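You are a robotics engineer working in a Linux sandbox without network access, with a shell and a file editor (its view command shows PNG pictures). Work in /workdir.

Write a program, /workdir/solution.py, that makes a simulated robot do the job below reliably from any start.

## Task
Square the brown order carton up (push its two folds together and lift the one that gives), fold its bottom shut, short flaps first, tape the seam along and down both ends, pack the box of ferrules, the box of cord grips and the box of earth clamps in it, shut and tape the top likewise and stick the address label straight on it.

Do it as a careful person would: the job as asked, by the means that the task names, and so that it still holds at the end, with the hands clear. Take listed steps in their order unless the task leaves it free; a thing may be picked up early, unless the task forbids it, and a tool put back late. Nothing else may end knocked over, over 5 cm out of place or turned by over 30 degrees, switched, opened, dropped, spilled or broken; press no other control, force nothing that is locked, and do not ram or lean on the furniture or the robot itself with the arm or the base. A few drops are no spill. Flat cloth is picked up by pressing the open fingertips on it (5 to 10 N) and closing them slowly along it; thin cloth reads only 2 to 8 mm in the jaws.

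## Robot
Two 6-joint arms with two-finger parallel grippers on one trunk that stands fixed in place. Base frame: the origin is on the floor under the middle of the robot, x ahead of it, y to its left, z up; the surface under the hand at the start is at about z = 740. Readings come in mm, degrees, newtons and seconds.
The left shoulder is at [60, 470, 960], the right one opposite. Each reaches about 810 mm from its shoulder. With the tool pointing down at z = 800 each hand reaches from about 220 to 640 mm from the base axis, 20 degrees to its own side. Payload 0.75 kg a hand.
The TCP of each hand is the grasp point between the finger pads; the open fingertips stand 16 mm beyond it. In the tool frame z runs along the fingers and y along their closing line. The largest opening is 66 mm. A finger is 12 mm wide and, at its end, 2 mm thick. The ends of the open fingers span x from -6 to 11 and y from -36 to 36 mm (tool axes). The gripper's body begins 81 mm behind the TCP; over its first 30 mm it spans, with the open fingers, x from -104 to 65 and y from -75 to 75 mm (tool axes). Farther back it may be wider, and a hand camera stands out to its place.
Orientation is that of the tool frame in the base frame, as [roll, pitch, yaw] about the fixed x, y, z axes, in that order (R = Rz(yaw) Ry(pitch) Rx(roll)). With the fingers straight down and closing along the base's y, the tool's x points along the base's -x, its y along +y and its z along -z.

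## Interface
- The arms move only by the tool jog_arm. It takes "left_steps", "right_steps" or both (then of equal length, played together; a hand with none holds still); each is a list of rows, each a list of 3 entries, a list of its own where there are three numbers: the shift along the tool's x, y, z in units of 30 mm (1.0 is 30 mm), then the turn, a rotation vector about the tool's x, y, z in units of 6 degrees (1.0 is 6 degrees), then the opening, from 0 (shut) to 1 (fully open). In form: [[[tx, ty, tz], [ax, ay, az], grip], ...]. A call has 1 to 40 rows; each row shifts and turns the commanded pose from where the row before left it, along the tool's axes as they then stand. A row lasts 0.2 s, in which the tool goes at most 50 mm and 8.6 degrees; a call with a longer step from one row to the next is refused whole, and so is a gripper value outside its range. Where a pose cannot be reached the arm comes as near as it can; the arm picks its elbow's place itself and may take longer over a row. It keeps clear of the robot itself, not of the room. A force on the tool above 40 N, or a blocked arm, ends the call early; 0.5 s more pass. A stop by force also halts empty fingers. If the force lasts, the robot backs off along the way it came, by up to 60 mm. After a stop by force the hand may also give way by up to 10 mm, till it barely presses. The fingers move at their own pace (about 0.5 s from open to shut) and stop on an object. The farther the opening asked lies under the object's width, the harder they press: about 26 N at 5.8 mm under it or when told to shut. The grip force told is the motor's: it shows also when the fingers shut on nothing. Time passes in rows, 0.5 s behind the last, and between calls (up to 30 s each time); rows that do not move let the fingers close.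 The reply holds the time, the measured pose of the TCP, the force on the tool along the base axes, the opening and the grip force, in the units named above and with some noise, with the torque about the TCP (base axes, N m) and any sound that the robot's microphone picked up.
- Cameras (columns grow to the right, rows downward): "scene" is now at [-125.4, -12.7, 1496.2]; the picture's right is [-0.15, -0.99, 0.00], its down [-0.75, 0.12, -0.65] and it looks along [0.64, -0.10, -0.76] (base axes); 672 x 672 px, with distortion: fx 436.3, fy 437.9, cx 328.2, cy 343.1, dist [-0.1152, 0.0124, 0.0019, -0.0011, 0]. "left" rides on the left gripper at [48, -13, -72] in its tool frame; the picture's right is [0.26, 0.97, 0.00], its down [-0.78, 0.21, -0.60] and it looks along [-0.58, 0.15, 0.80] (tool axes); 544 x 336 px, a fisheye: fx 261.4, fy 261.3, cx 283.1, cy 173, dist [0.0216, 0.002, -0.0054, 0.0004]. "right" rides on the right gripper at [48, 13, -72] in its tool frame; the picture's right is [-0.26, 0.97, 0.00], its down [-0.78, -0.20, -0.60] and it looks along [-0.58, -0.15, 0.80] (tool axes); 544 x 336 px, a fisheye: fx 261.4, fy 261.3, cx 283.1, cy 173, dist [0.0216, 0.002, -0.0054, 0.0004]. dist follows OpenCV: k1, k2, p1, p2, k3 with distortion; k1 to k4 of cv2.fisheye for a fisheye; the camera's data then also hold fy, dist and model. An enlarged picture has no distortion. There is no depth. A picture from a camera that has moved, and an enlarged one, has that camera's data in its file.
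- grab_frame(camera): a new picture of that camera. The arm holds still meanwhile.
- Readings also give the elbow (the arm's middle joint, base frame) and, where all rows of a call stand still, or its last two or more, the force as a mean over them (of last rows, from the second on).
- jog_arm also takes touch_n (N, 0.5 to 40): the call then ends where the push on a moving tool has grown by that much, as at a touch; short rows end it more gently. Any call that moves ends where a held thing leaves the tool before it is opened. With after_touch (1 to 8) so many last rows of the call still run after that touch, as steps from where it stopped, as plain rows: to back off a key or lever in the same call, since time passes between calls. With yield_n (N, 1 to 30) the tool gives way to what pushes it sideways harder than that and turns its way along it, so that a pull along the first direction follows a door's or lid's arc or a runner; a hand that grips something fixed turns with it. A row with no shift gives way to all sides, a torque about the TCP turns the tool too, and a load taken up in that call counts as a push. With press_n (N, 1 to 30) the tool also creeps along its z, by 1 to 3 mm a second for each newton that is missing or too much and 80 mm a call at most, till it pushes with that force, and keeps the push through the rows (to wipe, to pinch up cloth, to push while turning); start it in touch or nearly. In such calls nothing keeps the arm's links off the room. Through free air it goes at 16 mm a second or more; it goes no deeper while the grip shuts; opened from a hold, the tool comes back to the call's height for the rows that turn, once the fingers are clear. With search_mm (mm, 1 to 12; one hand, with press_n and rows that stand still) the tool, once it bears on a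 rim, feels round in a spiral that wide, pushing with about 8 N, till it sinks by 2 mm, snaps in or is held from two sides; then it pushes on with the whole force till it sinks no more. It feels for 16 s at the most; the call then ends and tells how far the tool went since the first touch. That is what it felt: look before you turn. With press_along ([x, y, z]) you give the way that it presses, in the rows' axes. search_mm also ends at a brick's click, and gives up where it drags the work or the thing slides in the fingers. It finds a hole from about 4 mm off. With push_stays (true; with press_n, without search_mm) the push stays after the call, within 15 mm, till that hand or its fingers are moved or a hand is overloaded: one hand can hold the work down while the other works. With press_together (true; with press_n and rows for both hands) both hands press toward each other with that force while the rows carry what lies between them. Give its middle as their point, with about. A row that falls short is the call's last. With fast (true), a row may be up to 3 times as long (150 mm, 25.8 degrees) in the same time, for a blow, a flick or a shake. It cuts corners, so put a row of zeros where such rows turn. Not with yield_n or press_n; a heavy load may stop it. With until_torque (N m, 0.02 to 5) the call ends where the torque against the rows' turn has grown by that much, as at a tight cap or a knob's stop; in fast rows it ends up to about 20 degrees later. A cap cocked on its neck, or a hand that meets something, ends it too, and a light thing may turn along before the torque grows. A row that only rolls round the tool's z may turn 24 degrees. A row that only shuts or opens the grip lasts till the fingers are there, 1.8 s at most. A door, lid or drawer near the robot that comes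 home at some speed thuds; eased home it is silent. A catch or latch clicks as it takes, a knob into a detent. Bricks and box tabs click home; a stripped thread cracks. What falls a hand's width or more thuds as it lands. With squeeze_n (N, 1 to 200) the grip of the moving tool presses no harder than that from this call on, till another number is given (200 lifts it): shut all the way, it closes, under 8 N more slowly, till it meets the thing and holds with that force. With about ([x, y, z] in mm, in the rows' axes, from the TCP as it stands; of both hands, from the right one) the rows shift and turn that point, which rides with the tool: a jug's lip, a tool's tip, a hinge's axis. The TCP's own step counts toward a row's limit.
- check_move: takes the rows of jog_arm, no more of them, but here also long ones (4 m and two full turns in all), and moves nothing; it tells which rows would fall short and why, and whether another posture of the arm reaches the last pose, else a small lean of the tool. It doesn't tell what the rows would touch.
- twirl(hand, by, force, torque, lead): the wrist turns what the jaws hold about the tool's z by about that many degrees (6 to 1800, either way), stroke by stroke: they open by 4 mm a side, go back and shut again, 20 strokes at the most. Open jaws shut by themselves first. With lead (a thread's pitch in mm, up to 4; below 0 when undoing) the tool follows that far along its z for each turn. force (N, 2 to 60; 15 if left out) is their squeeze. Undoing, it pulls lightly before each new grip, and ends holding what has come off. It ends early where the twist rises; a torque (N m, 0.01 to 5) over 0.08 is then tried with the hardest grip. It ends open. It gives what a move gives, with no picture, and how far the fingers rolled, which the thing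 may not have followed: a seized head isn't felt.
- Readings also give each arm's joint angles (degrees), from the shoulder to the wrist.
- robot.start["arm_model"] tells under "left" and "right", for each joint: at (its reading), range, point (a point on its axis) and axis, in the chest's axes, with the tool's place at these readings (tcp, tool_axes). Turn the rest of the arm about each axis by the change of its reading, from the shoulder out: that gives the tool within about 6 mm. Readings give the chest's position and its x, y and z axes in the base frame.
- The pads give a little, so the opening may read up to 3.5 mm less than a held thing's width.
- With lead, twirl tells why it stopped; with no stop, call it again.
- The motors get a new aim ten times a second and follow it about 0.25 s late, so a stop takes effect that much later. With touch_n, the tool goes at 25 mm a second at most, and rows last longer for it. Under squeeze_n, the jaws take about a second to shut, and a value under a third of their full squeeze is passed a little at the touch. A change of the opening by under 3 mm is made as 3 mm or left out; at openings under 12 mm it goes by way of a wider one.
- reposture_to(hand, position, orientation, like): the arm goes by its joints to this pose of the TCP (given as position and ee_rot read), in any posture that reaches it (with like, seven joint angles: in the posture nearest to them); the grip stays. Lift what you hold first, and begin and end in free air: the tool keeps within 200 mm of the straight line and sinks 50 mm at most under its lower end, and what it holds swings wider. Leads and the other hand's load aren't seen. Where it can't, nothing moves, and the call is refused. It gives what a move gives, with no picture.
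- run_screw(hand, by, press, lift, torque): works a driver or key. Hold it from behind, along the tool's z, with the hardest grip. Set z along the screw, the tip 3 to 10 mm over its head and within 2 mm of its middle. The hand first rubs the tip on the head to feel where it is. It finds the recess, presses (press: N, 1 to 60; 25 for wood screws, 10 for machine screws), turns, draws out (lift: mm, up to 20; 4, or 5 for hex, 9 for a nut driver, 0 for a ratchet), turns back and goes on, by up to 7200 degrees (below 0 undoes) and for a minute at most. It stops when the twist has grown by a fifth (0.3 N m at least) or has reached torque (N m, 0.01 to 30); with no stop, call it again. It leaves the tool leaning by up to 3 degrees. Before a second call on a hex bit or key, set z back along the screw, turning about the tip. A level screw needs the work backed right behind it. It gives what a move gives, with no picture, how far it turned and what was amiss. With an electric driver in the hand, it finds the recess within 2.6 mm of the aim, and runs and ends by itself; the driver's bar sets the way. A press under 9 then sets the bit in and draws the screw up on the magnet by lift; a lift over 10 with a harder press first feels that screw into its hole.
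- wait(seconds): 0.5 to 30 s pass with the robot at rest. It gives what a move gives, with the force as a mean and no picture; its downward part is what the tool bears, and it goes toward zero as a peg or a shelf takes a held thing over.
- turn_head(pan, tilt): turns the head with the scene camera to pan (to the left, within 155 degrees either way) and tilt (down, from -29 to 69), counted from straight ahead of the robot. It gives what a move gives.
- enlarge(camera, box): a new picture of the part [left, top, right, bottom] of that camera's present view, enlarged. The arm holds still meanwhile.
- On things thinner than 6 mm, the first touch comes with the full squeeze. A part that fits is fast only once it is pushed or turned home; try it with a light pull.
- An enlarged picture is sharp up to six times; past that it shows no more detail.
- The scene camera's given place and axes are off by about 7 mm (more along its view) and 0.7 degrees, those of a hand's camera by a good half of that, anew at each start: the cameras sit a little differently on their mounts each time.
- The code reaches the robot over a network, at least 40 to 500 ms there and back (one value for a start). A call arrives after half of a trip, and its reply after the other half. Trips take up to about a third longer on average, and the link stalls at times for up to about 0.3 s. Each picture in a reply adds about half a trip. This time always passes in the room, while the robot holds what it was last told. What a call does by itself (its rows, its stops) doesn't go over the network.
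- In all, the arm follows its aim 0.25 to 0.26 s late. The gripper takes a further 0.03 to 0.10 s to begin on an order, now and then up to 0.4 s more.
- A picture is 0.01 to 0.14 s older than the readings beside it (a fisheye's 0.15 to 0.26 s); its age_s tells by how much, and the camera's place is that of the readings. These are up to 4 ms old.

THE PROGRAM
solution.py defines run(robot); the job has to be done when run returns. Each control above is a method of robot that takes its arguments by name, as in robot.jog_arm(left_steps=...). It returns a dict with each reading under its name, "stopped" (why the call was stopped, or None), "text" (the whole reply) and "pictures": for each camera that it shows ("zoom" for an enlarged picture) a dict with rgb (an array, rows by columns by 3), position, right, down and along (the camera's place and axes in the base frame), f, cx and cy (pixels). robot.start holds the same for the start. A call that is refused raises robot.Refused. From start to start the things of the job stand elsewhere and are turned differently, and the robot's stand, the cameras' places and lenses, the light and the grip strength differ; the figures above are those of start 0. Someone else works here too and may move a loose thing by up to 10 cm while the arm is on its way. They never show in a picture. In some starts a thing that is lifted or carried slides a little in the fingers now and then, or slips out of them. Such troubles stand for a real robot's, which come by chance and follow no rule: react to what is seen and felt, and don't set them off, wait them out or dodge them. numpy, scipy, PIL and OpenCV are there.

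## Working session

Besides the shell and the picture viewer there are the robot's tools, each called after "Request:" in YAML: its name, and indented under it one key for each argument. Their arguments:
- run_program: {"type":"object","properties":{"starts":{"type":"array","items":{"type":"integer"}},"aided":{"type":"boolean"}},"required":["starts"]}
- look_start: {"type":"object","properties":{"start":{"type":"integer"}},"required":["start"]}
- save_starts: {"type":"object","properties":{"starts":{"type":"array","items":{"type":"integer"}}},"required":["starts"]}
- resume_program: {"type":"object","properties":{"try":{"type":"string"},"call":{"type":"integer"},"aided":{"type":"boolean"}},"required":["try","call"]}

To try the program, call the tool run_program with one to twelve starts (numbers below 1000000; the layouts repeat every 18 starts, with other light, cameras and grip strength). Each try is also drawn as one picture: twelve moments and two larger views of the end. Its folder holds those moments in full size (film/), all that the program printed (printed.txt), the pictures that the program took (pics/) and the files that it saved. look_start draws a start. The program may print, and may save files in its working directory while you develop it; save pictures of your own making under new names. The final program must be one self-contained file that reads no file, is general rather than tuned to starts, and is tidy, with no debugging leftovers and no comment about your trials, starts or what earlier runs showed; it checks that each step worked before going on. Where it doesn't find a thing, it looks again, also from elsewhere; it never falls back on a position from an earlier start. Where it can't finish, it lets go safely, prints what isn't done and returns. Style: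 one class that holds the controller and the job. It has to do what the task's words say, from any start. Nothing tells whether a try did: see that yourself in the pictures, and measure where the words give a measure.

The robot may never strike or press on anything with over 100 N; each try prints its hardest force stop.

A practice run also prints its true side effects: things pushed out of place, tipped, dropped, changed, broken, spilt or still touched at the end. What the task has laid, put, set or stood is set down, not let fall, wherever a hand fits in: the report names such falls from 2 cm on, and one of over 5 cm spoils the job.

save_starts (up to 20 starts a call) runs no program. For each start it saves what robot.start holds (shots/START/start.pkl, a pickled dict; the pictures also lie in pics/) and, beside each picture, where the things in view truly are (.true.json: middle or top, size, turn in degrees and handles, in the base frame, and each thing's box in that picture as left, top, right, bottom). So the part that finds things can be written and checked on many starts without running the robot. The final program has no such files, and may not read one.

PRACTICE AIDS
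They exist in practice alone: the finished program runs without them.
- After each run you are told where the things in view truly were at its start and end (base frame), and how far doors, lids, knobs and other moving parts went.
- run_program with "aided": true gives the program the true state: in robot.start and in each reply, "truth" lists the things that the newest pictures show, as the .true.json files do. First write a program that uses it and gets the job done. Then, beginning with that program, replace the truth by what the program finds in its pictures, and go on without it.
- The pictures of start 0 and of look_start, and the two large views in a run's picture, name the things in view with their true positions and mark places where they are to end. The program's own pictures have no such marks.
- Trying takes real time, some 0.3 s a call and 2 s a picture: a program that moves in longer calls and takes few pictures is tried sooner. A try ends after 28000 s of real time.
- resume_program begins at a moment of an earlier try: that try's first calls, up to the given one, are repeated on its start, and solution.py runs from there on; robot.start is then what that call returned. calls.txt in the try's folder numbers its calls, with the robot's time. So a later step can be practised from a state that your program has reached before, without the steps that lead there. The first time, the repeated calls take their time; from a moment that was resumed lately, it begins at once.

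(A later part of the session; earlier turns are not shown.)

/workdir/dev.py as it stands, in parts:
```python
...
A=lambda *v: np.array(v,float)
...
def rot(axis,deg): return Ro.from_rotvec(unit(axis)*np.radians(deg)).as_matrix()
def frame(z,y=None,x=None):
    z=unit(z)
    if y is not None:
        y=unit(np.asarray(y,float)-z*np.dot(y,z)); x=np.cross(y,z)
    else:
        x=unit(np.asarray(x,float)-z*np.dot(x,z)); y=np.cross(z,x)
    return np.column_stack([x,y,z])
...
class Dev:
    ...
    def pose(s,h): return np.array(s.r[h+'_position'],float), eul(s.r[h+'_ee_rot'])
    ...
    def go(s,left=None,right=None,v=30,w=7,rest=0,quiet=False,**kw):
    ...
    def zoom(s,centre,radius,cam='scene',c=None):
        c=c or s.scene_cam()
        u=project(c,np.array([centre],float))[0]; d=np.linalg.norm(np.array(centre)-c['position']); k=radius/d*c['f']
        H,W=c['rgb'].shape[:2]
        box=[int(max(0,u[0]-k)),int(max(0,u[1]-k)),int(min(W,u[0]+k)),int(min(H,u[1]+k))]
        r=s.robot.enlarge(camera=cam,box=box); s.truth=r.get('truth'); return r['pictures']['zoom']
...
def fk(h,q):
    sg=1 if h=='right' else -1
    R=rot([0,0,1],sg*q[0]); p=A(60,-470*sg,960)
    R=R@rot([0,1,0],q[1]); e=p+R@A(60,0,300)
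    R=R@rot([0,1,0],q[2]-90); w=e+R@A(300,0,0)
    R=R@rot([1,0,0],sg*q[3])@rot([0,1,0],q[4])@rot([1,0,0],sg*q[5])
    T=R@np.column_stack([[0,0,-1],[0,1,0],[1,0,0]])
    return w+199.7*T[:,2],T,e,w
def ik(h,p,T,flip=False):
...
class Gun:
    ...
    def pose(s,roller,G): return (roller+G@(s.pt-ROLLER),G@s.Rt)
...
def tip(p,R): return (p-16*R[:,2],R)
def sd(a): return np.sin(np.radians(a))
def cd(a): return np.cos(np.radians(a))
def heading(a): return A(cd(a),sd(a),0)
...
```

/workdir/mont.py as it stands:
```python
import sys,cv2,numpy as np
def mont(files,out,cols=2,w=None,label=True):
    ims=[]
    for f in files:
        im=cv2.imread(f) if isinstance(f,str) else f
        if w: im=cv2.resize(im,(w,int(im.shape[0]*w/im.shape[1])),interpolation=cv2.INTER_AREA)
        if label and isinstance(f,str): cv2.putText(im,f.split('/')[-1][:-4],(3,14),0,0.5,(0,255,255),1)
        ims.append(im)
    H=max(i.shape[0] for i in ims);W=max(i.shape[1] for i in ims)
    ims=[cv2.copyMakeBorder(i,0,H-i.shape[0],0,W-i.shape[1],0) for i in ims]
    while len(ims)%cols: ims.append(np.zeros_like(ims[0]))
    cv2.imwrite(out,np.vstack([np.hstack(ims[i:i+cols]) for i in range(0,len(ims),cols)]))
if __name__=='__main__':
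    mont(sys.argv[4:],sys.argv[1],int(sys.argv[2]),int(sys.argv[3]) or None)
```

View /workdir/v/a.png

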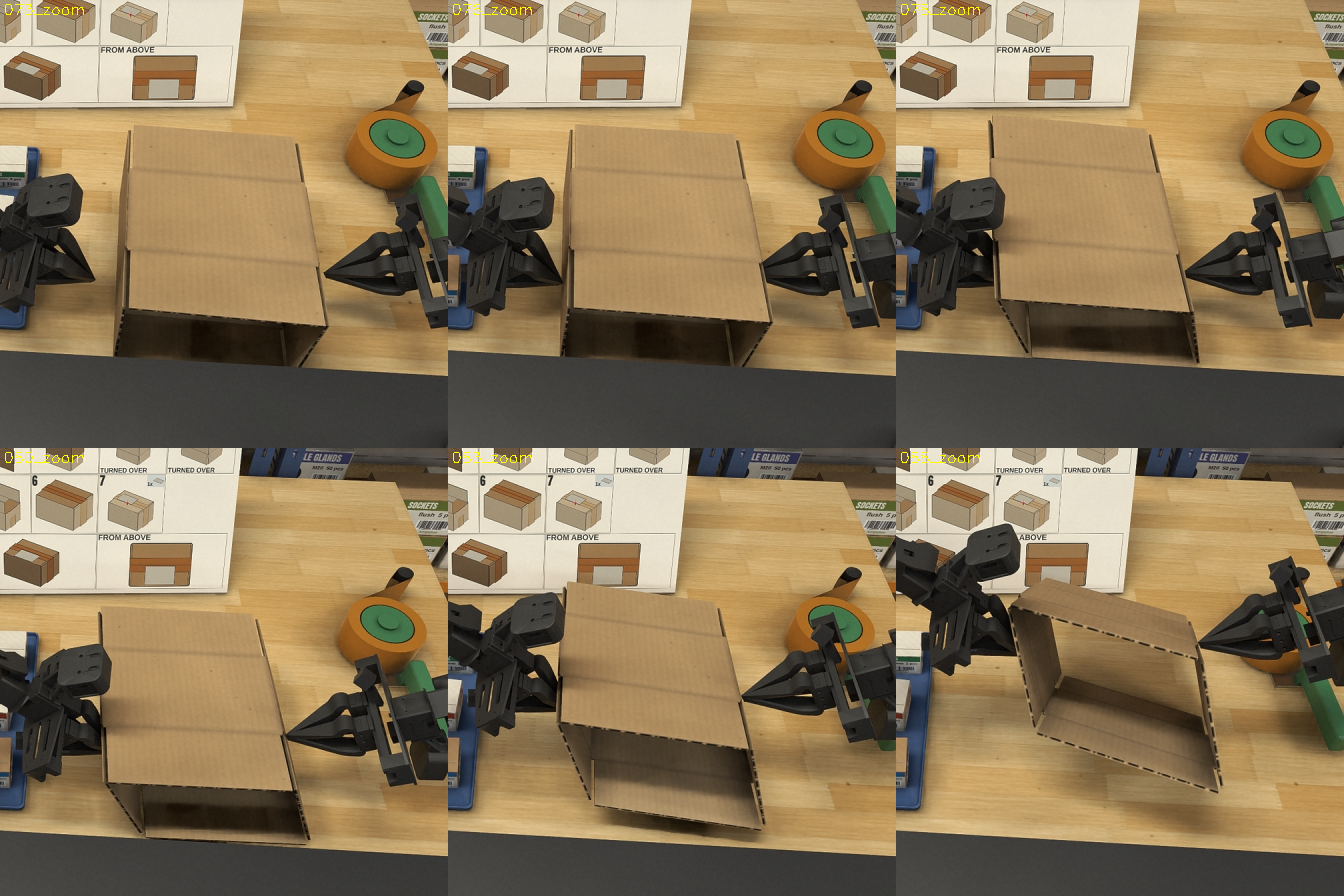

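```bash
cd /workdir
sed -n 42,56p runs/043_start3/calls.txt; python3 - <<'E'
import sys; sys.path.insert(0,'/workdir')
from dev import *
u=heading(-92); n=np.cross(Z,u); E=A(204,-165,885)
for sg in (1,-1):
  for b in (0,25):
    R0=frame(n*cd(b)-u*sd(b),y=sg*Z); print(sg,b)
    for ph,p,yaw in ((25,E-15*n,0),(25,E+25*n,0),(50,E+60*n+80*Z,0),(75,E+140*n+110*Z,0),(105,E+250*n+95*Z,0),(105,A(400,-150,980)+73*heading(sg*45),sg*45),(105,A(400,-150,980)+73*heading(sg*90),sg*90)):
        R=rot(Z,yaw)@rot(-u,ph)@R0; q=ik('right',*tip(p,R)); print('  ',ph,yaw,q,None if q is None else fk('right',q)[3])
E
```

```text
42 73.8 s jog_arm
43 75.6 s jog_arm
44 75.9 s grab_frame
45 76.4 s enlarge
46 78.4 s jog_arm
47 78.7 s enlarge
48 84.8 s jog_arm
49 85.2 s enlarge
50 92.2 s jog_arm
51 94.4 s jog_arm
52 94.7 s enlarge
53 97.3 s jog_arm
54 97.6 s enlarge
55 99.8 s jog_arm
56 100.1 s enlarge
1 0
   25 0 [ 102.    18.5  127.6  -64.6   76.8 -123.7] [  -6.4 -157.7  976.2]
   25 0 [  94.9   17.7  129.2  -70.4   72.8 -124.5] [  33.6 -159.   976.2]
   50 0 [  78.    -2.8  119.   -44.8   64.  -169.5] [ 125.4 -162.3 1130.2]
   75 0 [ 52.9   4.4  95.4 -12.9  71.9 148.1] [ 288.1 -167.9 1203.4]
   105 0 [ 33.2  40.3  42.3   9.1 109.5 127.3] [ 509.6 -175.7 1188.4]
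   105 45 None None
   105 90 None None
1 25
   25 0 [ 103.1   10.1  147.4  -92.1   64.6 -103.3] [   8.8 -249.4  967.6]
   25 0 [  92.9    9.4  148.8 -102.1   60.9 -102. ] [  48.7 -250.8  967.6]
   50 0 [  70.8  -17.2  137.1  -53.9   32.3 -166.5] [ 135.2 -253.8 1114.8]
   75 0 [ 42.5  -6.9 112.7  10.8  46.9 125.7] [ 290.2 -259.2 1183.8]
   105 0 [ 24.7  26.5  69.8  29.   85.6 117.3] [ 501.2 -266.6 1168.8]
   105 45 None None
   105 90 None None
-1 0
   25 0 [102.   18.5 127.6 -64.6  76.8  56.3] [  -6.4 -157.7  976.2]
   25 0 [ 94.9  17.7 129.2 -70.4  72.8  55.5] [  33.6 -159.   976.2]
   50 0 [ 78.   -2.8 119.  -44.8  64.   10.5] [ 125.4 -162.3 1130.2]
   75 0 [ 52.9   4.4  95.4 -12.9  71.9 -31.9] [ 288.1 -167.9 1203.4]
   105 0 [ 33.2  40.3  42.3   9.1 109.5 -52.7] [ 509.6 -175.7 1188.4]
   105 -45 [ 27.9  26.3  66.4  14.5  91.3 -15.3] [ 489.7 -242.4 1188.4]
   105 -90 [29.5  6.8 95.2 13.5 70.5 27.8] [ 398.1 -278.8 1188.4]
-1 25
   25 0 [103.1  10.1 147.4 -92.1  64.6  76.7] [   8.8 -249.4  967.6]
   25 0 [  92.9    9.4  148.8 -102.1   60.9   78. ] [  48.7 -250.8  967.6]
   50 0 [ 70.8 -17.2 137.1 -53.9  32.3  13.5] [ 135.2 -253.8 1114.8]
   75 0 [ 42.5  -6.9 112.7  10.8  46.9 -54.3] [ 290.2 -259.2 1183.8]
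   105 0 [ 24.7  26.5  69.8  29.   85.6 -62.7] [ 501.2 -266.6 1168.8]
   105 -45 [ 25.2   9.3  95.7  24.9  56.9 -24.8] [ 419.5 -300.8 1168.8]
   105 -90 [ 38.9  -5.1 113.6  -8.3  43.4  48.9] [ 307.1 -270.4 1168.8]
```

```bash
cd /workdir; cat > solution.py <<'E'
import sys; sys.path.insert(0,'/workdir')
from dev import *
def run(robot):
    d=Dev(robot)
    def look():
        d.zoom(A(350,-170,880),270); return d.carton()
    th,c,T=look()
    u=heading(c['yaw']); n=np.cross(Z,u); C=A(*c['centre'])+72*Z+70*cd(th)*u
    b=15; t=20
    R0=frame(n*cd(b)-u*sd(b),y=-Z)
    def at(C,ph,yaw=0,t=t,back=0,off=0):
        M=rot(Z,yaw)@rot(-u,ph); H=C+M@(-55.5*n+72*Z); B=M@rot(-u,t)
        return tip(H-B@(n*45+Z*off)-back*(B@R0)[:,2],B@R0)
    d.goq(right=(A(200,-200,1020),at(C,0,t=45)[1],1))
    d.goq(right=at(C,0,back=45,off=10)+(1,)); look()
    d.go(right=at(C,0,off=10),v=10,rest=1); look()
    d.go(right=[at(C,0)+(0,),None,None],v=4,rest=2); look()
    def path(ph): return A(C[0]+50*ph/90,C[1],740+125.5*sd(ph)+73.5*cd(ph)+3)
    for a in (0,30,60):
        d.go(right=[at(path(ph),ph) for ph in range(a+5,a+31,5)],v=15,w=4,rest=2); look()
    d.go(right=at(path(90)+25*Z,90),v=8,rest=3); look()
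    d.go(right=[at(path(90)+25*Z,90,-y) for y in range(10,91,10)],v=15,w=4,rest=3); look()
    d.go(right=at(path(90)-3*Z,90,-90),v=6,rest=2); look()
    d.go(right=at(path(90)-3*Z,90,-90,t=0),v=6,rest=2); look()
    d.go(right=[(None,None,.6),None,at(path(90),90,-90,t=0,back=70)],v=10,rest=2); look()
E
```

```text
(no output)
```

Request:
resume_program:
  try: "043_start3"
  call: 48
  aided: true

```text
start 3: the program ran to its end; ended at 131 s after 25 calls; force stops 0; side effects: none; picture: runs/044_start3/film.png
truly, at the start (base frame, mm): brown order carton middle [385.0, -100.0, 742.0], turned -75.0 degrees; box of ferrules middle [299.0, 115.0, 765.0], turned -87.0 degrees; brown order carton inside top [337.0, -113.0, 813.0], turned -75.0 degrees; box of cord grips middle [391.0, 115.0, 766.0], turned -94.0 degrees; box of earth clamps middle [483.0, 115.0, 764.0], turned -88.0 degrees; address label middle [470.0, 266.0, 815.0], turned -87.0 degrees; order tray middle [391.0, 115.0, 745.0], turned -90.0 degrees; brown order carton left bottom flap middle [293.0, -93.0, 748.0], turned to 0.0 degrees (shut 90.0, open 0.0); brown order carton front bottom flap middle [297.0, -124.0, 742.0], turned to 0.0 degrees (shut 90.0, open 0.0); brown order carton left wall middle [377.0, -71.0, 748.0], turned to 2.0 degrees (shut 90.0, open 0.0); label feeder middle [503.0, 268.0, 777.0], turned -87.0 degrees; brown order carton left top flap middle [462.0, -48.0, 748.0], turned to 0.0 degrees (shut 90.0, open 0.0); brown order carton back bottom flap middle [333.0, -259.0, 751.0], turned to 0.0 degrees (shut 90.0, open 0.0); brown order carton front top flap middle [473.0, -76.0, 742.0], turned to 0.0 degrees (shut 90.0, open 0.0); brown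 order carton back wall middle [421.0, -235.0, 751.0], turned to 178.0 degrees (shut 90.0, open 0.0); brown order carton back top flap middle [510.0, -211.0, 751.0], turned to 0.0 degrees (shut 90.0, open 0.0)
truly, at the end (base frame, mm): brown order carton middle [399.0, -88.0, 866.0], turned 176.0 degrees; box of ferrules middle [299.0, 115.0, 765.0], turned -87.0 degrees; brown order carton inside top [395.0, -160.0, 916.0], turned 176.0 degrees; box of cord grips middle [391.0, 115.0, 766.0], turned -94.0 degrees; box of earth clamps middle [483.0, 115.0, 764.0], turned -88.0 degrees; address label middle [470.0, 266.0, 815.0], turned -87.0 degrees; brown order carton back bottom flap middle [379.0, -230.0, 958.0], turned to 0.1 degrees (shut 90.0, open 0.0); brown order carton right bottom flap middle [288.0, -153.0, 954.0], turned to 0.0 degrees (shut 90.0, open 0.0); brown order carton back wall middle [379.0, -230.0, 866.0], turned to 94.7 degrees (shut 90.0, open 0.0); brown order carton left bottom flap middle [491.0, -166.0, 954.0], turned to 0.0 degrees (shut 90.0, open 0.0); brown order carton front bottom flap middle [399.0, -88.0, 958.0], turned to 0.1 degrees (shut 90.0, open 0.0); brown order carton right wall middle [288.0, -153.0, 866.0], turned to 85.3 degrees (shut 90.0, open 0.0); brown order carton left wall middle [491.0, -166.0, 866.0], turned to 85.3 degrees (shut 90.0, open 0.0); brown order carton back top flap middle [379.0, -229.0, 775.0], turned to 1.6 degrees (shut 90.0, open 0.0); order tray middle [391.0, 115.0, 745.0], turned -90.0 degrees; brown order carton right top flap middle [288.0, -153.0, 779.0], turned to 0.0 degrees (shut 90.0, open 0.0)
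truly, parts that move: brown order carton left bottom flap turns from 90 (shut) to 0 (open) degrees: 0 at the start, 0 to 0 on the way, 0 at the end; brown order carton front bottom flap turns from 90 (shut) to 0 (open) degrees: 0 at the start, 0 to 0.1 on the way, 0.1 at the end; brown order carton left wall turns from 90 (shut) to 0 (open) degrees: 2 at the start, 2 to 135.1 on the way, 85.3 at the end; brown order carton left top flap turns from 90 (shut) to 0 (open) degrees: 0 at the start, 0 to 0 on the way, 0 at the end; brown order carton back bottom flap turns from 90 (shut) to 0 (open) degrees: 0 at the start, -12.2 to 4.9 on the way, 0.1 at the end; brown order carton front top flap turns from 90 (shut) to 0 (open) degrees: 0 at the start, 0 to 0 on the way, 0 at the end; brown order carton back wall turns from 90 (shut) to 0 (open) degrees: 178 at the start, 45 to 178 on the way, 94.7 at the end; brown order carton back top flap turns from 90 (shut) to 0 (open) degrees: 0 at the start, 0 to 2.4 on the way, 1.6 at the end
state restored (0.9999999999999716, '84.8_199_318.pkl')
   C theta 90.6 ([329.0, -169.0, 742.0], -92.0, 0) {}
t91 R p [ 198.2 -202.9 1017.6] err [-1.8 -2.9 -2.4] [-0.6 -0.5 -0.2] F [-0.2  6.3  0.8] w 65.7 0.1 q [ 90 -22 133 -52  63  18]
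t94 R p [ 171.9 -181.1  913.1] err [-0.1 -2.5  1. ] [-0.2 -0.1 -0.1] F [-0.4  1.3  2.7] w 65.7 0.1 q [106  11 141 -79  74  66]
   C theta 90.6 ([329.0, -169.0, 742.0], -92.0, 0) {}
t96 R p [ 212.2 -173.1  897.7] err [-1.  -4.7  0.4] [-0.6 -0.8  0.3] F [-1.  -3.9  3.6] w 65.7 0.0 q [ 97  14 142 -88  70  69]
   C theta 90.6 ([329.0, -169.0, 742.0], -92.0, 0) {}
t99 R p [ 215.9 -172.8  903.5] err [-0.7 -4.3 -3.2] [-1.8 -1.2  0.6] F [-0.9  1.8 -5.3] w 3.3 22.0 q [ 96  13 142 -88  70  67]
   C theta 89.1 ([329.0, -167.0, 747.0], -94.0, 4) {'back B': -9.9}
t103 R p [ 293.  -176.8  997.2] err [-1.7 -6.2 -8.6] [-1.9 -0.6  0.9] F [ 1.6  0.7 -2.3] w 3.3 22.4 q [ 67 -12 126 -45  44  -1]
   C theta 85.2 ([312.0, -160.0, 803.0], -95.0, 32) {'back B': -12.2}
t107 R p [ 382.  -176.1 1029.6] err [-4.3 -2.9 -2.4] [-0.5 -0.2  0.6] F [-6.2 -3.8 -3.5] w 2.4 21.4 q [ 40   4  93   5  66 -51]
   C theta 85.3 ([262.0, -146.0, 891.0], -94.0, 80) {'back B': -1.8}
t112 R p [ 468.7 -177.6  979. ] err [-2.8 -2.  -1.8] [-0.3 -0.4  0.2] F [-11.9  -5.7  -3.7] w 2.4 21.8 q [ 27  37  53  22  99 -57]
   C theta 85.3 ([296.0, -145.0, 920.0], -94.0, 109) {'back B': -2.2}
t114 R p [ 468.8 -177.4 1003.7] err [-2.7 -1.8 -2.1] [-0.5 -0.1  0.1] F [-11.3  -6.5  -3.8] w 2.7 21.7 q [ 27  38  47  23 104 -55]
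   C theta 85.2 ([296.0, -145.0, 945.0], -94.0, 109) {'back B': -2.3}
t121 R p [ 371.3 -261.8 1000.6] err [-0.4 -1.1 -5.2] [-0.4  0.7  0.3] F [ 6.8  3.3 -0.3] w 2.7 21.9 q [ 29 -10 115  11  52  28]
   C theta 85.2 ([406.0, -94.0, 931.0], 176.0, 107) {'back B': -2.4}
t124 R p [ 370.6 -262.2  981.7] err [-1.1 -1.5  3.9] [-0.1 -0.3  0. ] F [0.7 0.4 2.5] w 2.7 21.8 q [ 29  -9 119  12  47  28]
   C theta 85.2 ([408.0, -94.0, 913.0], 176.0, 107) {'back B': -2.4}
t127 R p [ 368.3 -239.8  982.4] err [-4.1  0.3  0.9] [ 0.3 -0.2  0.7] F [-3.5 -4.4  0.2] w 2.7 22.0 q [ 42   0 107 -12  63  48]
   C theta 85.2 ([402.0, -94.0, 886.0], 176.0, 98) {'back B': 4.9, 'back T': 2.4}
t131 R p [ 353.3 -240.3 1042.9] err [-1.  -0.9 -9.2] [-1.1  0.7 -0. ] F [ 1.2  0.3 -4.4] w 39.6 0.1 q [ 44  -4  99 -11  76  48]
   C theta 85.3 ([399.0, -88.0, 866.0], 176.0, 90) {'back T': 1.6}
```

```bash
cd /workdir
tail -3 runs/044_start3/calls.txt
cat >> dev.py <<'E'
def _box(s):
    th,c,T=s.carton()
    k=T['inside']; C=A(*k['top']); return C,k['yaw'],T
Dev.box=_box
E
cat > solution.py <<'E'
import sys; sys.path.insert(0,'/workdir')
from dev import *
def run(robot):
    d=Dev(robot)
    def look():
        d.zoom(A(390,-160,900),230); return d.carton()
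    look()
    a=heading(-4); b=np.cross(Z,a)
    for s,H in ((1,A(289.5,-153,919)),(-1,A(489.5,-166,919))):
        i=s*a; ax=np.cross(Z,i)
        R0=frame(-Z,x=-b)
        def at(ph,r): M=rot(ax,ph); return tip(H+r*M@Z,M@R0)
        d.goq(right=at(0,110)+(.7,),quiet=True)
        d.go(right=[at(0,35),(None,None,0),None,None],v=15,rest=2); look()
        d.go(right=[at(ph,35) for ph in range(5,31,5)],w=4,rest=2); look()
        d.go(right=[at(ph,35) for ph in range(35,51,5)],w=4,rest=2); look()
        d.go(right=[(None,None,.6),at(45,60),at(40,100)],v=10,rest=2); look()
        d.go(right=[at(10,130)+(0,)],quiet=True)
        R1=rot(a,-15)@R0
        pt=lambda dd,z: tip(H+dd*i+z*Z+15*b,R1)
        print(R1[:,0])
        d.go(right=[pt(-10,100),pt(0,68),pt(25,55),pt(42,35),pt(42,0)],v=10,rest=2); look()
        if s==1:
            d.go(right=pt(42,60),v=10,rest=2); look()
        d.go(right=pt(42,-35),v=10,rest=2); look()
        if s==-1: robot.wait(seconds=10); look()
        d.go(right=pt(42,110),v=10,rest=2); look()
E
python3 - <<'E'
import sys; sys.path.insert(0,'/workdir')
from dev import *
a=heading(-4); b=np.cross(Z,a)
for s,H in ((1,A(289.5,-153,919)),(-1,A(489.5,-166,919))):
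  for xx in (b,-b):
    i=s*a; ax=np.cross(Z,i); R0=frame(-Z,x=xx)
    def at(ph,r): M=rot(ax,ph); return tip(H+r*M@Z,M@R0)
    print(s,xx,[ik('right',*at(*k)) for k in ((0,110),(0,35),(50,35),(40,100))], (rot(a,-15)@R0)[:,0]*10)
E
```

```text
71 126.9 s enlarge
72 130.7 s jog_arm
73 131.0 s enlarge
1 [ 0.1  1.  -0. ] [array([ 54.1,   6.1,  85.3,   0. ,  88.6, 148.1]), array([ 54.1,   8.1,  97.1,   0. ,  74.8, 148.1]), array([ 35.8,  37.5,  68.2,  32.2, 113.1, 132.1]), array([ 35. ,  36.7,  54. ,  27.7, 119.3, 136.3])] [ 0.7  9.6 -2.6]
1 [-0.1 -1.   0. ] [array([ 54.1,   6.1,  85.3,   0. ,  88.6, -31.9]), array([ 54.1,   8.1,  97.1,   0. ,  74.8, -31.9]), array([ 35.8,  37.5,  68.2,  32.2, 113.1, -47.9]), array([ 35. ,  36.7,  54. ,  27.7, 119.3, -43.7])] [-0.7 -9.6  2.6]
-1 [ 0.1  1.  -0. ] [array([ 35.3,  41.2,  29.6,   0. , 109.2, 129.3]), array([ 35.3,  36.4,  52.9,   0. ,  90.7, 129.3]), array([  53.1,   15.6,  105. ,  -62. ,   46.8, -172.9]), array([ 54.5,   8.5,  98.3, -40.8,  57.1, 166.4])] [ 0.7  9.6 -2.6]
-1 [-0.1 -1.   0. ] [array([ 35.3,  41.2,  29.6,  -0. , 109.2, -50.7]), array([ 35.3,  36.4,  52.9,  -0. ,  90.7, -50.7]), array([ 53.1,  15.6, 105. , -62. ,  46.8,   7.1]), array([ 54.5,   8.5,  98.3, -40.8,  57.1, -13.6])] [-0.7 -9.6  2.6]
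```

```bash
cd /workdir; sed -i 's/rot(a,-15)@R0/rot(a,15)@R0/; /print(R1/d' solution.py
```

```text
(no output)
```

Request:
resume_program:
  try: "044_start3"
  call: 72
  aided: true

```text
start 3: the program ran to its end; ended at 213 s after 38 calls; force stops 0; side effects: none; picture: runs/045_start3/film.png
truly, at the start (base frame, mm): brown order carton middle [385.0, -100.0, 742.0], turned -75.0 degrees; box of ferrules middle [299.0, 115.0, 765.0], turned -87.0 degrees; brown order carton inside top [337.0, -113.0, 813.0], turned -75.0 degrees; box of cord grips middle [391.0, 115.0, 766.0], turned -94.0 degrees; box of earth clamps middle [483.0, 115.0, 764.0], turned -88.0 degrees; address label middle [470.0, 266.0, 815.0], turned -87.0 degrees; order tray middle [391.0, 115.0, 745.0], turned -90.0 degrees; brown order carton left bottom flap middle [293.0, -93.0, 748.0], turned to 0.0 degrees (shut 90.0, open 0.0); brown order carton front bottom flap middle [297.0, -124.0, 742.0], turned to 0.0 degrees (shut 90.0, open 0.0); brown order carton left wall middle [377.0, -71.0, 748.0], turned to 2.0 degrees (shut 90.0, open 0.0); label feeder middle [503.0, 268.0, 777.0], turned -87.0 degrees; brown order carton left top flap middle [462.0, -48.0, 748.0], turned to 0.0 degrees (shut 90.0, open 0.0); brown order carton back bottom flap middle [333.0, -259.0, 751.0], turned to 0.0 degrees (shut 90.0, open 0.0); brown order carton front top flap middle [473.0, -76.0, 742.0], turned to 0.0 degrees (shut 90.0, open 0.0); brown order carton back wall middle [421.0, -235.0, 751.0], turned to 178.0 degrees (shut 90.0, open 0.0); brown order carton back top flap middle [510.0, -211.0, 751.0], turned to 0.0 degrees (shut 90.0, open 0.0)
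truly, at the end (base frame, mm): brown order carton middle [447.0, -99.0, 866.0], turned 174.0 degrees; box of ferrules middle [299.0, 115.0, 765.0], turned -87.0 degrees; brown order carton inside top [439.0, -170.0, 916.0], turned 174.0 degrees; box of cord grips middle [391.0, 115.0, 766.0], turned -94.0 degrees; box of earth clamps middle [483.0, 115.0, 764.0], turned -88.0 degrees; address label middle [470.0, 266.0, 815.0], turned -87.0 degrees; brown order carton front bottom flap middle [447.0, -99.0, 958.0], turned to 0.1 degrees (shut 90.0, open 0.0); brown order carton back bottom flap middle [419.0, -241.0, 958.0], turned to -1.4 degrees (shut 90.0, open 0.0); brown order carton left bottom flap middle [534.0, -181.0, 954.0], turned to 0.0 degrees (shut 90.0, open 0.0); brown order carton right bottom flap middle [343.0, -161.0, 952.0], turned to 19.4 degrees (shut 90.0, open 0.0); brown order carton back wall middle [419.0, -240.0, 866.0], turned to 95.0 degrees (shut 90.0, open 0.0); brown order carton left wall middle [534.0, -181.0, 866.0], turned to 85.0 degrees (shut 90.0, open 0.0); brown order carton right wall middle [332.0, -159.0, 866.0], turned to 85.0 degrees (shut 90.0, open 0.0); brown order carton front top flap middle [447.0, -100.0, 775.0], turned to 0.9 degrees (shut 90.0, open 0.0); brown order carton left top flap middle [534.0, -181.0, 779.0], turned to 0.0 degrees (shut 90.0, open 0.0); brown order carton back top flap middle [420.0, -239.0, 775.0], turned to 1.4 degrees (shut 90.0, open 0.0)
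truly, parts that move: brown order carton left bottom flap turns from 90 (shut) to 0 (open) degrees: 0 at the start, 0 to 0 on the way, 0 at the end; brown order carton front bottom flap turns from 90 (shut) to 0 (open) degrees: 0 at the start, 0 to 0.1 on the way, 0.1 at the end; brown order carton left wall turns from 90 (shut) to 0 (open) degrees: 2 at the start, 2 to 90.6 on the way, 85 at the end; brown order carton left top flap turns from 90 (shut) to 0 (open) degrees: 0 at the start, 0 to 0 on the way, 0 at the end; brown order carton back bottom flap turns from 90 (shut) to 0 (open) degrees: 0 at the start, -12.2 to 4.9 on the way, -1.4 at the end; brown order carton front top flap turns from 90 (shut) to 0 (open) degrees: 0 at the start, 0 to 4.8 on the way, 0.9 at the end; brown order carton back wall turns from 90 (shut) to 0 (open) degrees: 178 at the start, 89.4 to 178 on the way, 95 at the end; brown order carton back top flap turns from 90 (shut) to 0 (open) degrees: 0 at the start, -2.9 to 2.4 on the way, 1.4 at the end
] [-0.  -0.6  0.1] F [0.  0.5 4.3] w 0.0 17.2 q [ 46   9 104  11  56 -46]
   C theta 85.6 ([440.0, -83.0, 866.0], 179.0, 90) {'right B': 26.2, 'back T': 1.1, 'front T': 1.3}
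t160 R p [ 328.  -146.3  983.2] err [ -4.2  -1.2 -11.3] [-1.3  0.8  0.4] F [ 0.3  0.  -4.4] w 0.0 17.6 q [ 46   7  98  10  66 -44]
   C theta 85.5 ([440.0, -83.0, 866.0], 179.0, 90) {'right B': 22.2, 'back T': 1.1, 'front T': 1.3}
t164 R p [ 332.1 -140.4  915. ] err [-0.1  4.7 15.5] [ 1.2 -1.9  1.1] F [-3.1 -1.6 22.6] w 0.0 17.1 q [ 46  10 107  12  50 -48]
   C theta 85.4 ([451.0, -78.0, 866.0], 180.0, 90) {'right B': 26.9, 'back T': -2.9, 'front T': 4.8}
t168 R p [ 328.7 -146.1 1032.6] err [ -3.5  -1.  -11.9] [-1.2  0.8  0.2] F [ 1.   1.  -4.1] w 0.0 17.1 q [ 46   5  90  10  75 -42]
   C theta 85.4 ([452.0, -83.0, 866.0], 180.0, 90) {'right B': 22.2}
t175 R p [ 487.9 -165.4  958.5] err [ -1.6   0.6 -11.5] [-0.9  1.2  0.1] F [10.4  8.8  0.7] w 0.0 16.7 q [ 36  38  53   0  91 -51]
   C theta 85.4 ([452.0, -83.0, 866.0], 180.0, 90) {'right B': 22.2, 'front T': 1.3}
t179 R p [ 462.5 -165.2  953.8] err [-1.6 -1.  -9.4] [-0.8  1.1  0.1] F [ 7.   7.2 -0.5] w 0.0 16.4 q [ 46  19  90 -27  56 -28]
   C theta 85.4 ([452.0, -83.0, 866.0], 180.0, 90) {'right B': 22.2, 'front T': 1.3}
t182 R p [ 451.7 -163.5  950.5] err [ 1.2 -0.2 -1.3] [-0.8 -0.   0.3] F [5.5 5.9 2.9] w 0.0 16.1 q [ 53  16 105 -62  47   6]
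   C theta 83.8 ([456.0, -84.0, 867.0], 180.0, 90) {'right B': 34.6, 'back T': 1.5, 'front T': 1.2}
t186 R p [ 413.4 -163.7  996. ] err [ -1.7  -2.9 -11.9] [-1.2  0.6  0.1] F [ 1.3 -0.8 -4.3] w 39.9 0.1 q [ 54   9 100 -41  57 -13]
   C theta 85.0 ([441.0, -89.0, 866.0], 177.0, 90) {'back B': -1.5, 'right B': 19.4, 'back T': 1.4}
t194 R p [ 448.6 -154.5  935.6] err [ 0.2 -2.3  1.1] [-0.4 -0.3 -0.3] F [2.8 0.7 2.7] w 0.0 17.2 q [ 35  24  81  12  66 -55]
   C theta 85.0 ([441.0, -89.0, 866.0], 177.0, 90) {'back B': -1.5, 'right B': 19.4, 'back T': 1.4}
t196 R p [ 447.7 -154.3  903.3] err [-0.7 -2.1  3.8] [-0.2 -0.5 -0.1] F [1.  1.2 2.8] w 0.0 17.4 q [ 35  26  85  13  60 -57]
   C theta 85.0 ([441.0, -94.0, 871.0], 177.0, 92) {'back B': -1.5, 'right B': 19.4, 'back T': 1.4}
   C theta 85.0 ([441.0, -94.0, 871.0], 177.0, 92) {'back B': -1.5, 'right B': 19.4, 'back T': 1.4}
t212 R p [ 445.9 -153.1 1028.3] err [ -2.5  -0.9 -16.2] [-1.3  1.4  0.1] F [ 1.6  1.2 -4.2] w 0.0 17.1 q [ 35  23  65  11  84 -52]
   C theta 85.0 ([447.0, -99.0, 866.0], 174.0, 90) {'back B': -1.4, 'right B': 19.4, 'back T': 1.4}
```

```bash
cd /workdir; head -18 runs/045_start3/printed.txt; ls runs/045_start3/pics/*.png | wc -l; python3 mont.py v/a.png 3 448 $(ls runs/045_start3/pics/*zoom.png | sed -n '2p;3p;4p;5p;6p;8p')
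```

```text
state restored (0.29999999999998295, '130.7_200_353.pkl')
   C theta 85.3 ([399.0, -88.0, 866.0], 176.0, 90) {'back T': 1.6}
t138 R p [ 288.7 -154.4  971.2] err [-0.8 -1.4  1.2] [-0.1 -0.7 -0.4] F [-1.1 -1.5  3.9] w 2.4 22.2 q [ 54   8  98  -1  74 -31]
   C theta 85.3 ([401.0, -88.0, 866.0], 177.0, 90) {'right B': 1.1, 'back T': 1.4, 'front T': 1.4}
t143 R p [ 312.6 -156.3  962.7] err [-2.3 -1.5 -0.5] [-0.1 -0.6  0.3] F [-7.2 -4.5  0. ] w 2.7 22.5 q [ 41  24  80  20  97 -46]
   C theta 85.9 ([398.0, -84.0, 867.0], 178.0, 89) {'right B': 27.8, 'back T': 1.5, 'front T': 1.3}
t146 R p [ 326.5 -157.1  951.5] err [-2.  -1.4 -0.3] [-0.1 -0.6  0.1] F [-7.6 -5.3 -0.7] w 3.0 22.3 q [ 36  37  69  32 112 -48]
   C theta 85.9 ([398.0, -83.0, 867.0], 178.0, 89) {'right B': 47.1, 'back T': 1.4, 'front T': 1.1}
t150 R p [ 360.8 -158.2 1003.6] err [-3.1  0.  -4.3] [-0.6  0.5 -0. ] F [-2.4 -0.9 -0.3] w 39.9 0.0 q [ 35  37  55  28 119 -44]
   C theta 85.8 ([411.0, -83.0, 866.0], 178.0, 90) {'right B': 22.3, 'back T': 1.4, 'front T': 1.1}
t157 R p [ 329.7 -144.8  938.5] err [-2.5  0.3  4. ] [-0.  -0.6  0.1] F [0.  0.5 4.3] w 0.0 17.2 q [ 46   9 104  11  56 -46]
   C theta 85.6 ([440.0, -83.0, 866.0], 179.0, 90) {'right B': 26.2, 'back T': 1.1, 'front T': 1.3}
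t160 R p [ 328.  -146.3  983.2] err [ -4.2  -1.2 -11.3] [-1.3  0.8  0.4] F [ 0.3  0.  -4.4] w 0.0 17.6 q [ 46   7  98  10  66 -44]
   C theta 85.5 ([440.0, -83.0, 866.0], 179.0, 90) {'right B': 22.2, 'back T': 1.1, 'front T': 1.3}
t164 R p [ 332.1 -140.4  915. ] err [-0.1  4.7 15.5] [ 1.2 -1.9  1.1] F [-3.1 -1.6 22.6] w 0.0 17.1 q [ 46  10 107  12  50 -48]
   C theta 85.4 ([451.0, -78.0, 866.0], 180.0, 90) {'right B': 26.9, 'back T': -2.9, 'front T': 4.8}
t168 R p [ 328.7 -146.1 1032.6] err [ -3.5  -1.  -11.9] [-1.2  0.8  0.2] F [ 1.   1.  -4.1] w 0.0 17.1 q [ 46   5  90  10  75 -42]
   C theta 85.4 ([452.0, -83.0, 866.0], 180.0, 90) {'right B': 22.2}
18
```

View /workdir/v/a.png

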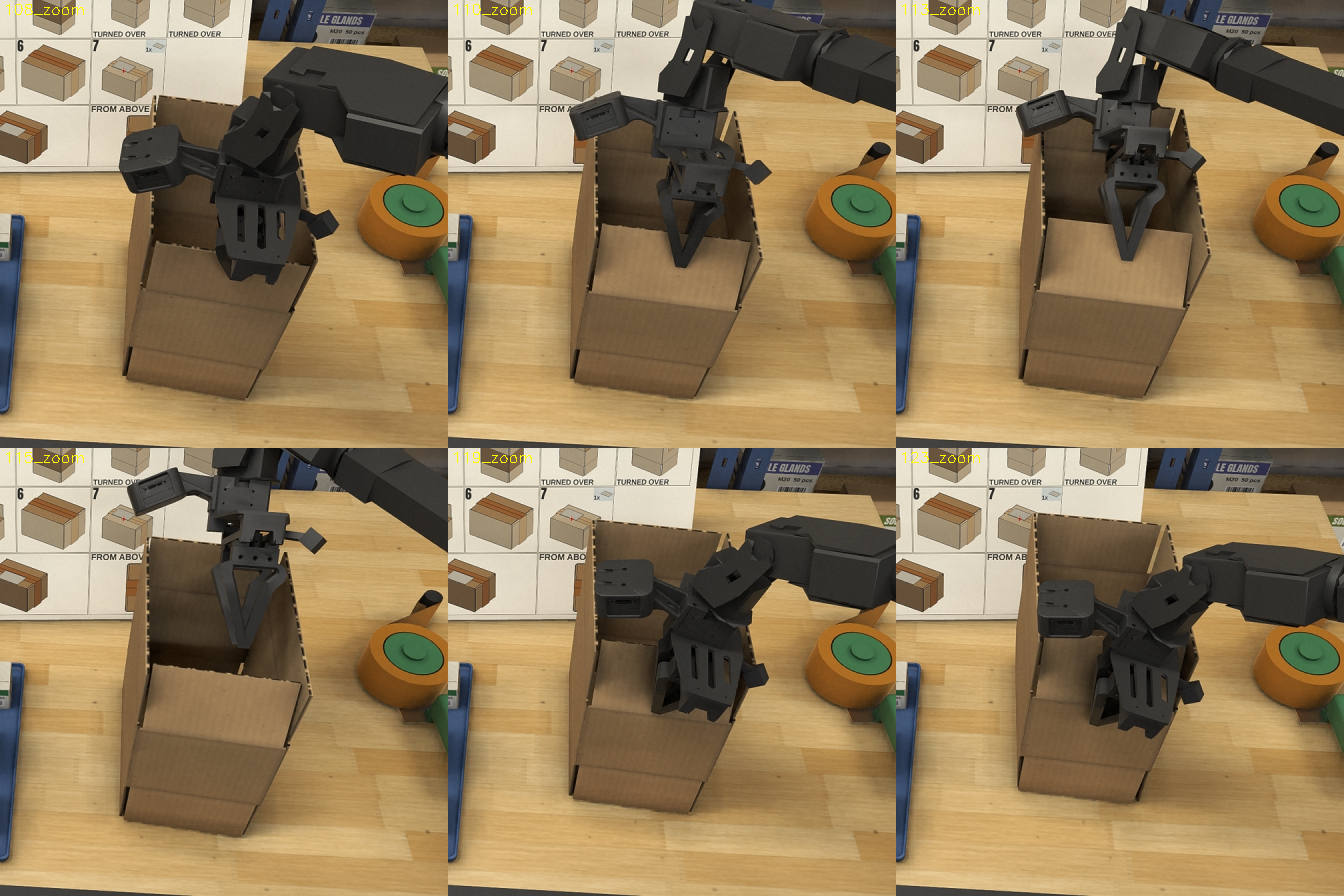

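```bash
cd /workdir; cat >> dev.py <<'E'
def _brief(s,h='right'):
    p,R=s.pose(h); print(f"t{s.r['clock']:.0f} {h[0]} err",p-s.cmd[h][0],'F',np.array(s.r[h+'_contact_force']),'w',s.r[h+'_grip_width'],end='')
Dev.brief=_brief
E
cat > solution.py <<'E'
import sys; sys.path.insert(0,'/workdir')
from dev import *
def run(robot):
    d=Dev(robot)
    def look():
        d.brief(); d.zoom(A(390,-160,900),230); return d.carton()
    go=lambda w,**k: d.go(right=w,quiet=True,**k)
    a=heading(-4); b=np.cross(Z,a)
    for s,H in ((1,A(289.5,-153,919)),(-1,A(489.5,-166,919))):
        i=s*a; ax=np.cross(Z,i); H=H+10*b
        R0=rot(a,15)@frame(-Z,x=-b); sg=-np.sign(R0[:,1]@i)
        def at(ph,r,al=None,w=0):
            R=rot(ax,ph if al is None else al)@R0
            return (H+r*rot(ax,ph)@Z-R@A(0,sg*w/2,16),R)
        d.goq(right=at(0,100)+(.7,),quiet=True)
        go([at(0,45),(None,None,0),None,None],v=15,rest=2)
        go([at(ph,45) for ph in range(5,56,5)],w=5,rest=2); look()
        go([at(55,45,55-k*5,66*k/6)+(k/6,) for k in range(1,7)]+[at(58,45,0,66)],w=8,rest=2); look()
        go([at(75,42,0,66),at(90,40,0,66)],v=6,rest=3); look()
        go([at(110,42,0,66),at(125,48,0,66)],v=6,rest=3); look()
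        go([at(140,55,0,66)],v=6,rest=3); look()
        if s==-1: robot.wait(seconds=10); look()
        go([at(125,48,0,66),at(100,42,0,66)],v=6,rest=3); look()
        go([at(60,45,0,66),at(25,100,0,66)],v=10,rest=2); look()
E
```

```text
(no output)
```

Request:
resume_program:
  try: "044_start3"
  call: 72
  aided: true

```text
start 3: the program crashed; ended at 138 s after 2 calls; force stops 0; side effects: oc carton right bottom is still touched; picture: runs/046_start3/film.png
truly, at the start (base frame, mm): brown order carton middle [385.0, -100.0, 742.0], turned -75.0 degrees; box of ferrules middle [299.0, 115.0, 765.0], turned -87.0 degrees; brown order carton inside top [337.0, -113.0, 813.0], turned -75.0 degrees; box of cord grips middle [391.0, 115.0, 766.0], turned -94.0 degrees; box of earth clamps middle [483.0, 115.0, 764.0], turned -88.0 degrees; address label middle [470.0, 266.0, 815.0], turned -87.0 degrees; order tray middle [391.0, 115.0, 745.0], turned -90.0 degrees; brown order carton left bottom flap middle [293.0, -93.0, 748.0], turned to 0.0 degrees (shut 90.0, open 0.0); brown order carton front bottom flap middle [297.0, -124.0, 742.0], turned to 0.0 degrees (shut 90.0, open 0.0); brown order carton left wall middle [377.0, -71.0, 748.0], turned to 2.0 degrees (shut 90.0, open 0.0); label feeder middle [503.0, 268.0, 777.0], turned -87.0 degrees; brown order carton left top flap middle [462.0, -48.0, 748.0], turned to 0.0 degrees (shut 90.0, open 0.0); brown order carton back bottom flap middle [333.0, -259.0, 751.0], turned to 0.0 degrees (shut 90.0, open 0.0); brown order carton front top flap middle [473.0, -76.0, 742.0], turned to 0.0 degrees (shut 90.0, open 0.0); brown order carton back wall middle [421.0, -235.0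, 751.0], turned to 178.0 degrees (shut 90.0, open 0.0); brown order carton back top flap middle [510.0, -211.0, 751.0], turned to 0.0 degrees (shut 90.0, open 0.0)
truly, at the end (base frame, mm): brown order carton middle [400.0, -87.0, 866.0], turned 177.0 degrees; box of ferrules middle [299.0, 115.0, 765.0], turned -87.0 degrees; brown order carton inside top [396.0, -159.0, 916.0], turned 177.0 degrees; box of cord grips middle [391.0, 115.0, 766.0], turned -94.0 degrees; box of earth clamps middle [483.0, 115.0, 764.0], turned -88.0 degrees; address label middle [470.0, 266.0, 815.0], turned -87.0 degrees; brown order carton right bottom flap middle [290.0, -153.0, 954.0], turned to 1.4 degrees (shut 90.0, open 0.0); brown order carton right wall middle [289.0, -153.0, 866.0], turned to 85.3 degrees (shut 90.0, open 0.0); brown order carton back bottom flap middle [381.0, -230.0, 958.0], turned to 0.1 degrees (shut 90.0, open 0.0); brown order carton front bottom flap middle [400.0, -87.0, 958.0], turned to 0.1 degrees (shut 90.0, open 0.0); brown order carton back wall middle [381.0, -230.0, 866.0], turned to 94.7 degrees (shut 90.0, open 0.0); brown order carton right top flap middle [289.0, -153.0, 779.0], turned to 0.0 degrees (shut 90.0, open 0.0); brown order carton left bottom flap middle [492.0, -165.0, 954.0], turned to 0.0 degrees (shut 90.0, open 0.0); brown order carton left wall middle [492.0, -165.0, 867.0], turned to 85.3 degrees (shut 90.0, open 0.0); brown order carton back top flap middle [381.0, -229.0, 775.0], turned to 1.5 degrees (shut 90.0, open 0.0); brown order carton front top flap middle [400.0, -88.0, 775.0], turned to 1.3 degrees (shut 90.0, open 0.0)
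truly, parts that move: brown order carton left bottom flap turns from 90 (shut) to 0 (open) degrees: 0 at the start, 0 to 0 on the way, 0 at the end; brown order carton front bottom flap turns from 90 (shut) to 0 (open) degrees: 0 at the start, 0 to 0.1 on the way, 0.1 at the end; brown order carton left wall turns from 90 (shut) to 0 (open) degrees: 2 at the start, 2 to 85.3 on the way, 85.3 at the end; brown order carton left top flap turns from 90 (shut) to 0 (open) degrees: 0 at the start, 0 to 0 on the way, 0 at the end; brown order carton back bottom flap turns from 90 (shut) to 0 (open) degrees: 0 at the start, 0 to 0.1 on the way, 0.1 at the end; brown order carton front top flap turns from 90 (shut) to 0 (open) degrees: 0 at the start, 0 to 1.3 on the way, 1.3 at the end; brown order carton back wall turns from 90 (shut) to 0 (open) degrees: 178 at the start, 94.7 to 178 on the way, 94.7 at the end; brown order carton back top flap turns from 90 (shut) to 0 (open) degrees: 0 at the start, 0 to 1.6 on the way, 1.5 at the end
state restored (0.29999999999998295, '130.7_200_353.pkl')
Traceback (most recent call last):
  File "solution.py", line 17, in run
    go([at(ph,45) for ph in range(5,56,5)],w=5,rest=2); look()
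    ~~^^^^^^^^^^^^^^^^^^^^^^^^^^^^^^^^^^^^^^^^^^^^^^^^
TypeError: run.<locals>.<lambda>() got multiple values for argument 'w'
```

```bash
cd /workdir; sed -i 's/go=lambda w,\*\*k: d.go(right=w,/go=lambda way,**k: d.go(right=way,/' solution.py
```

```text
(no output)
```

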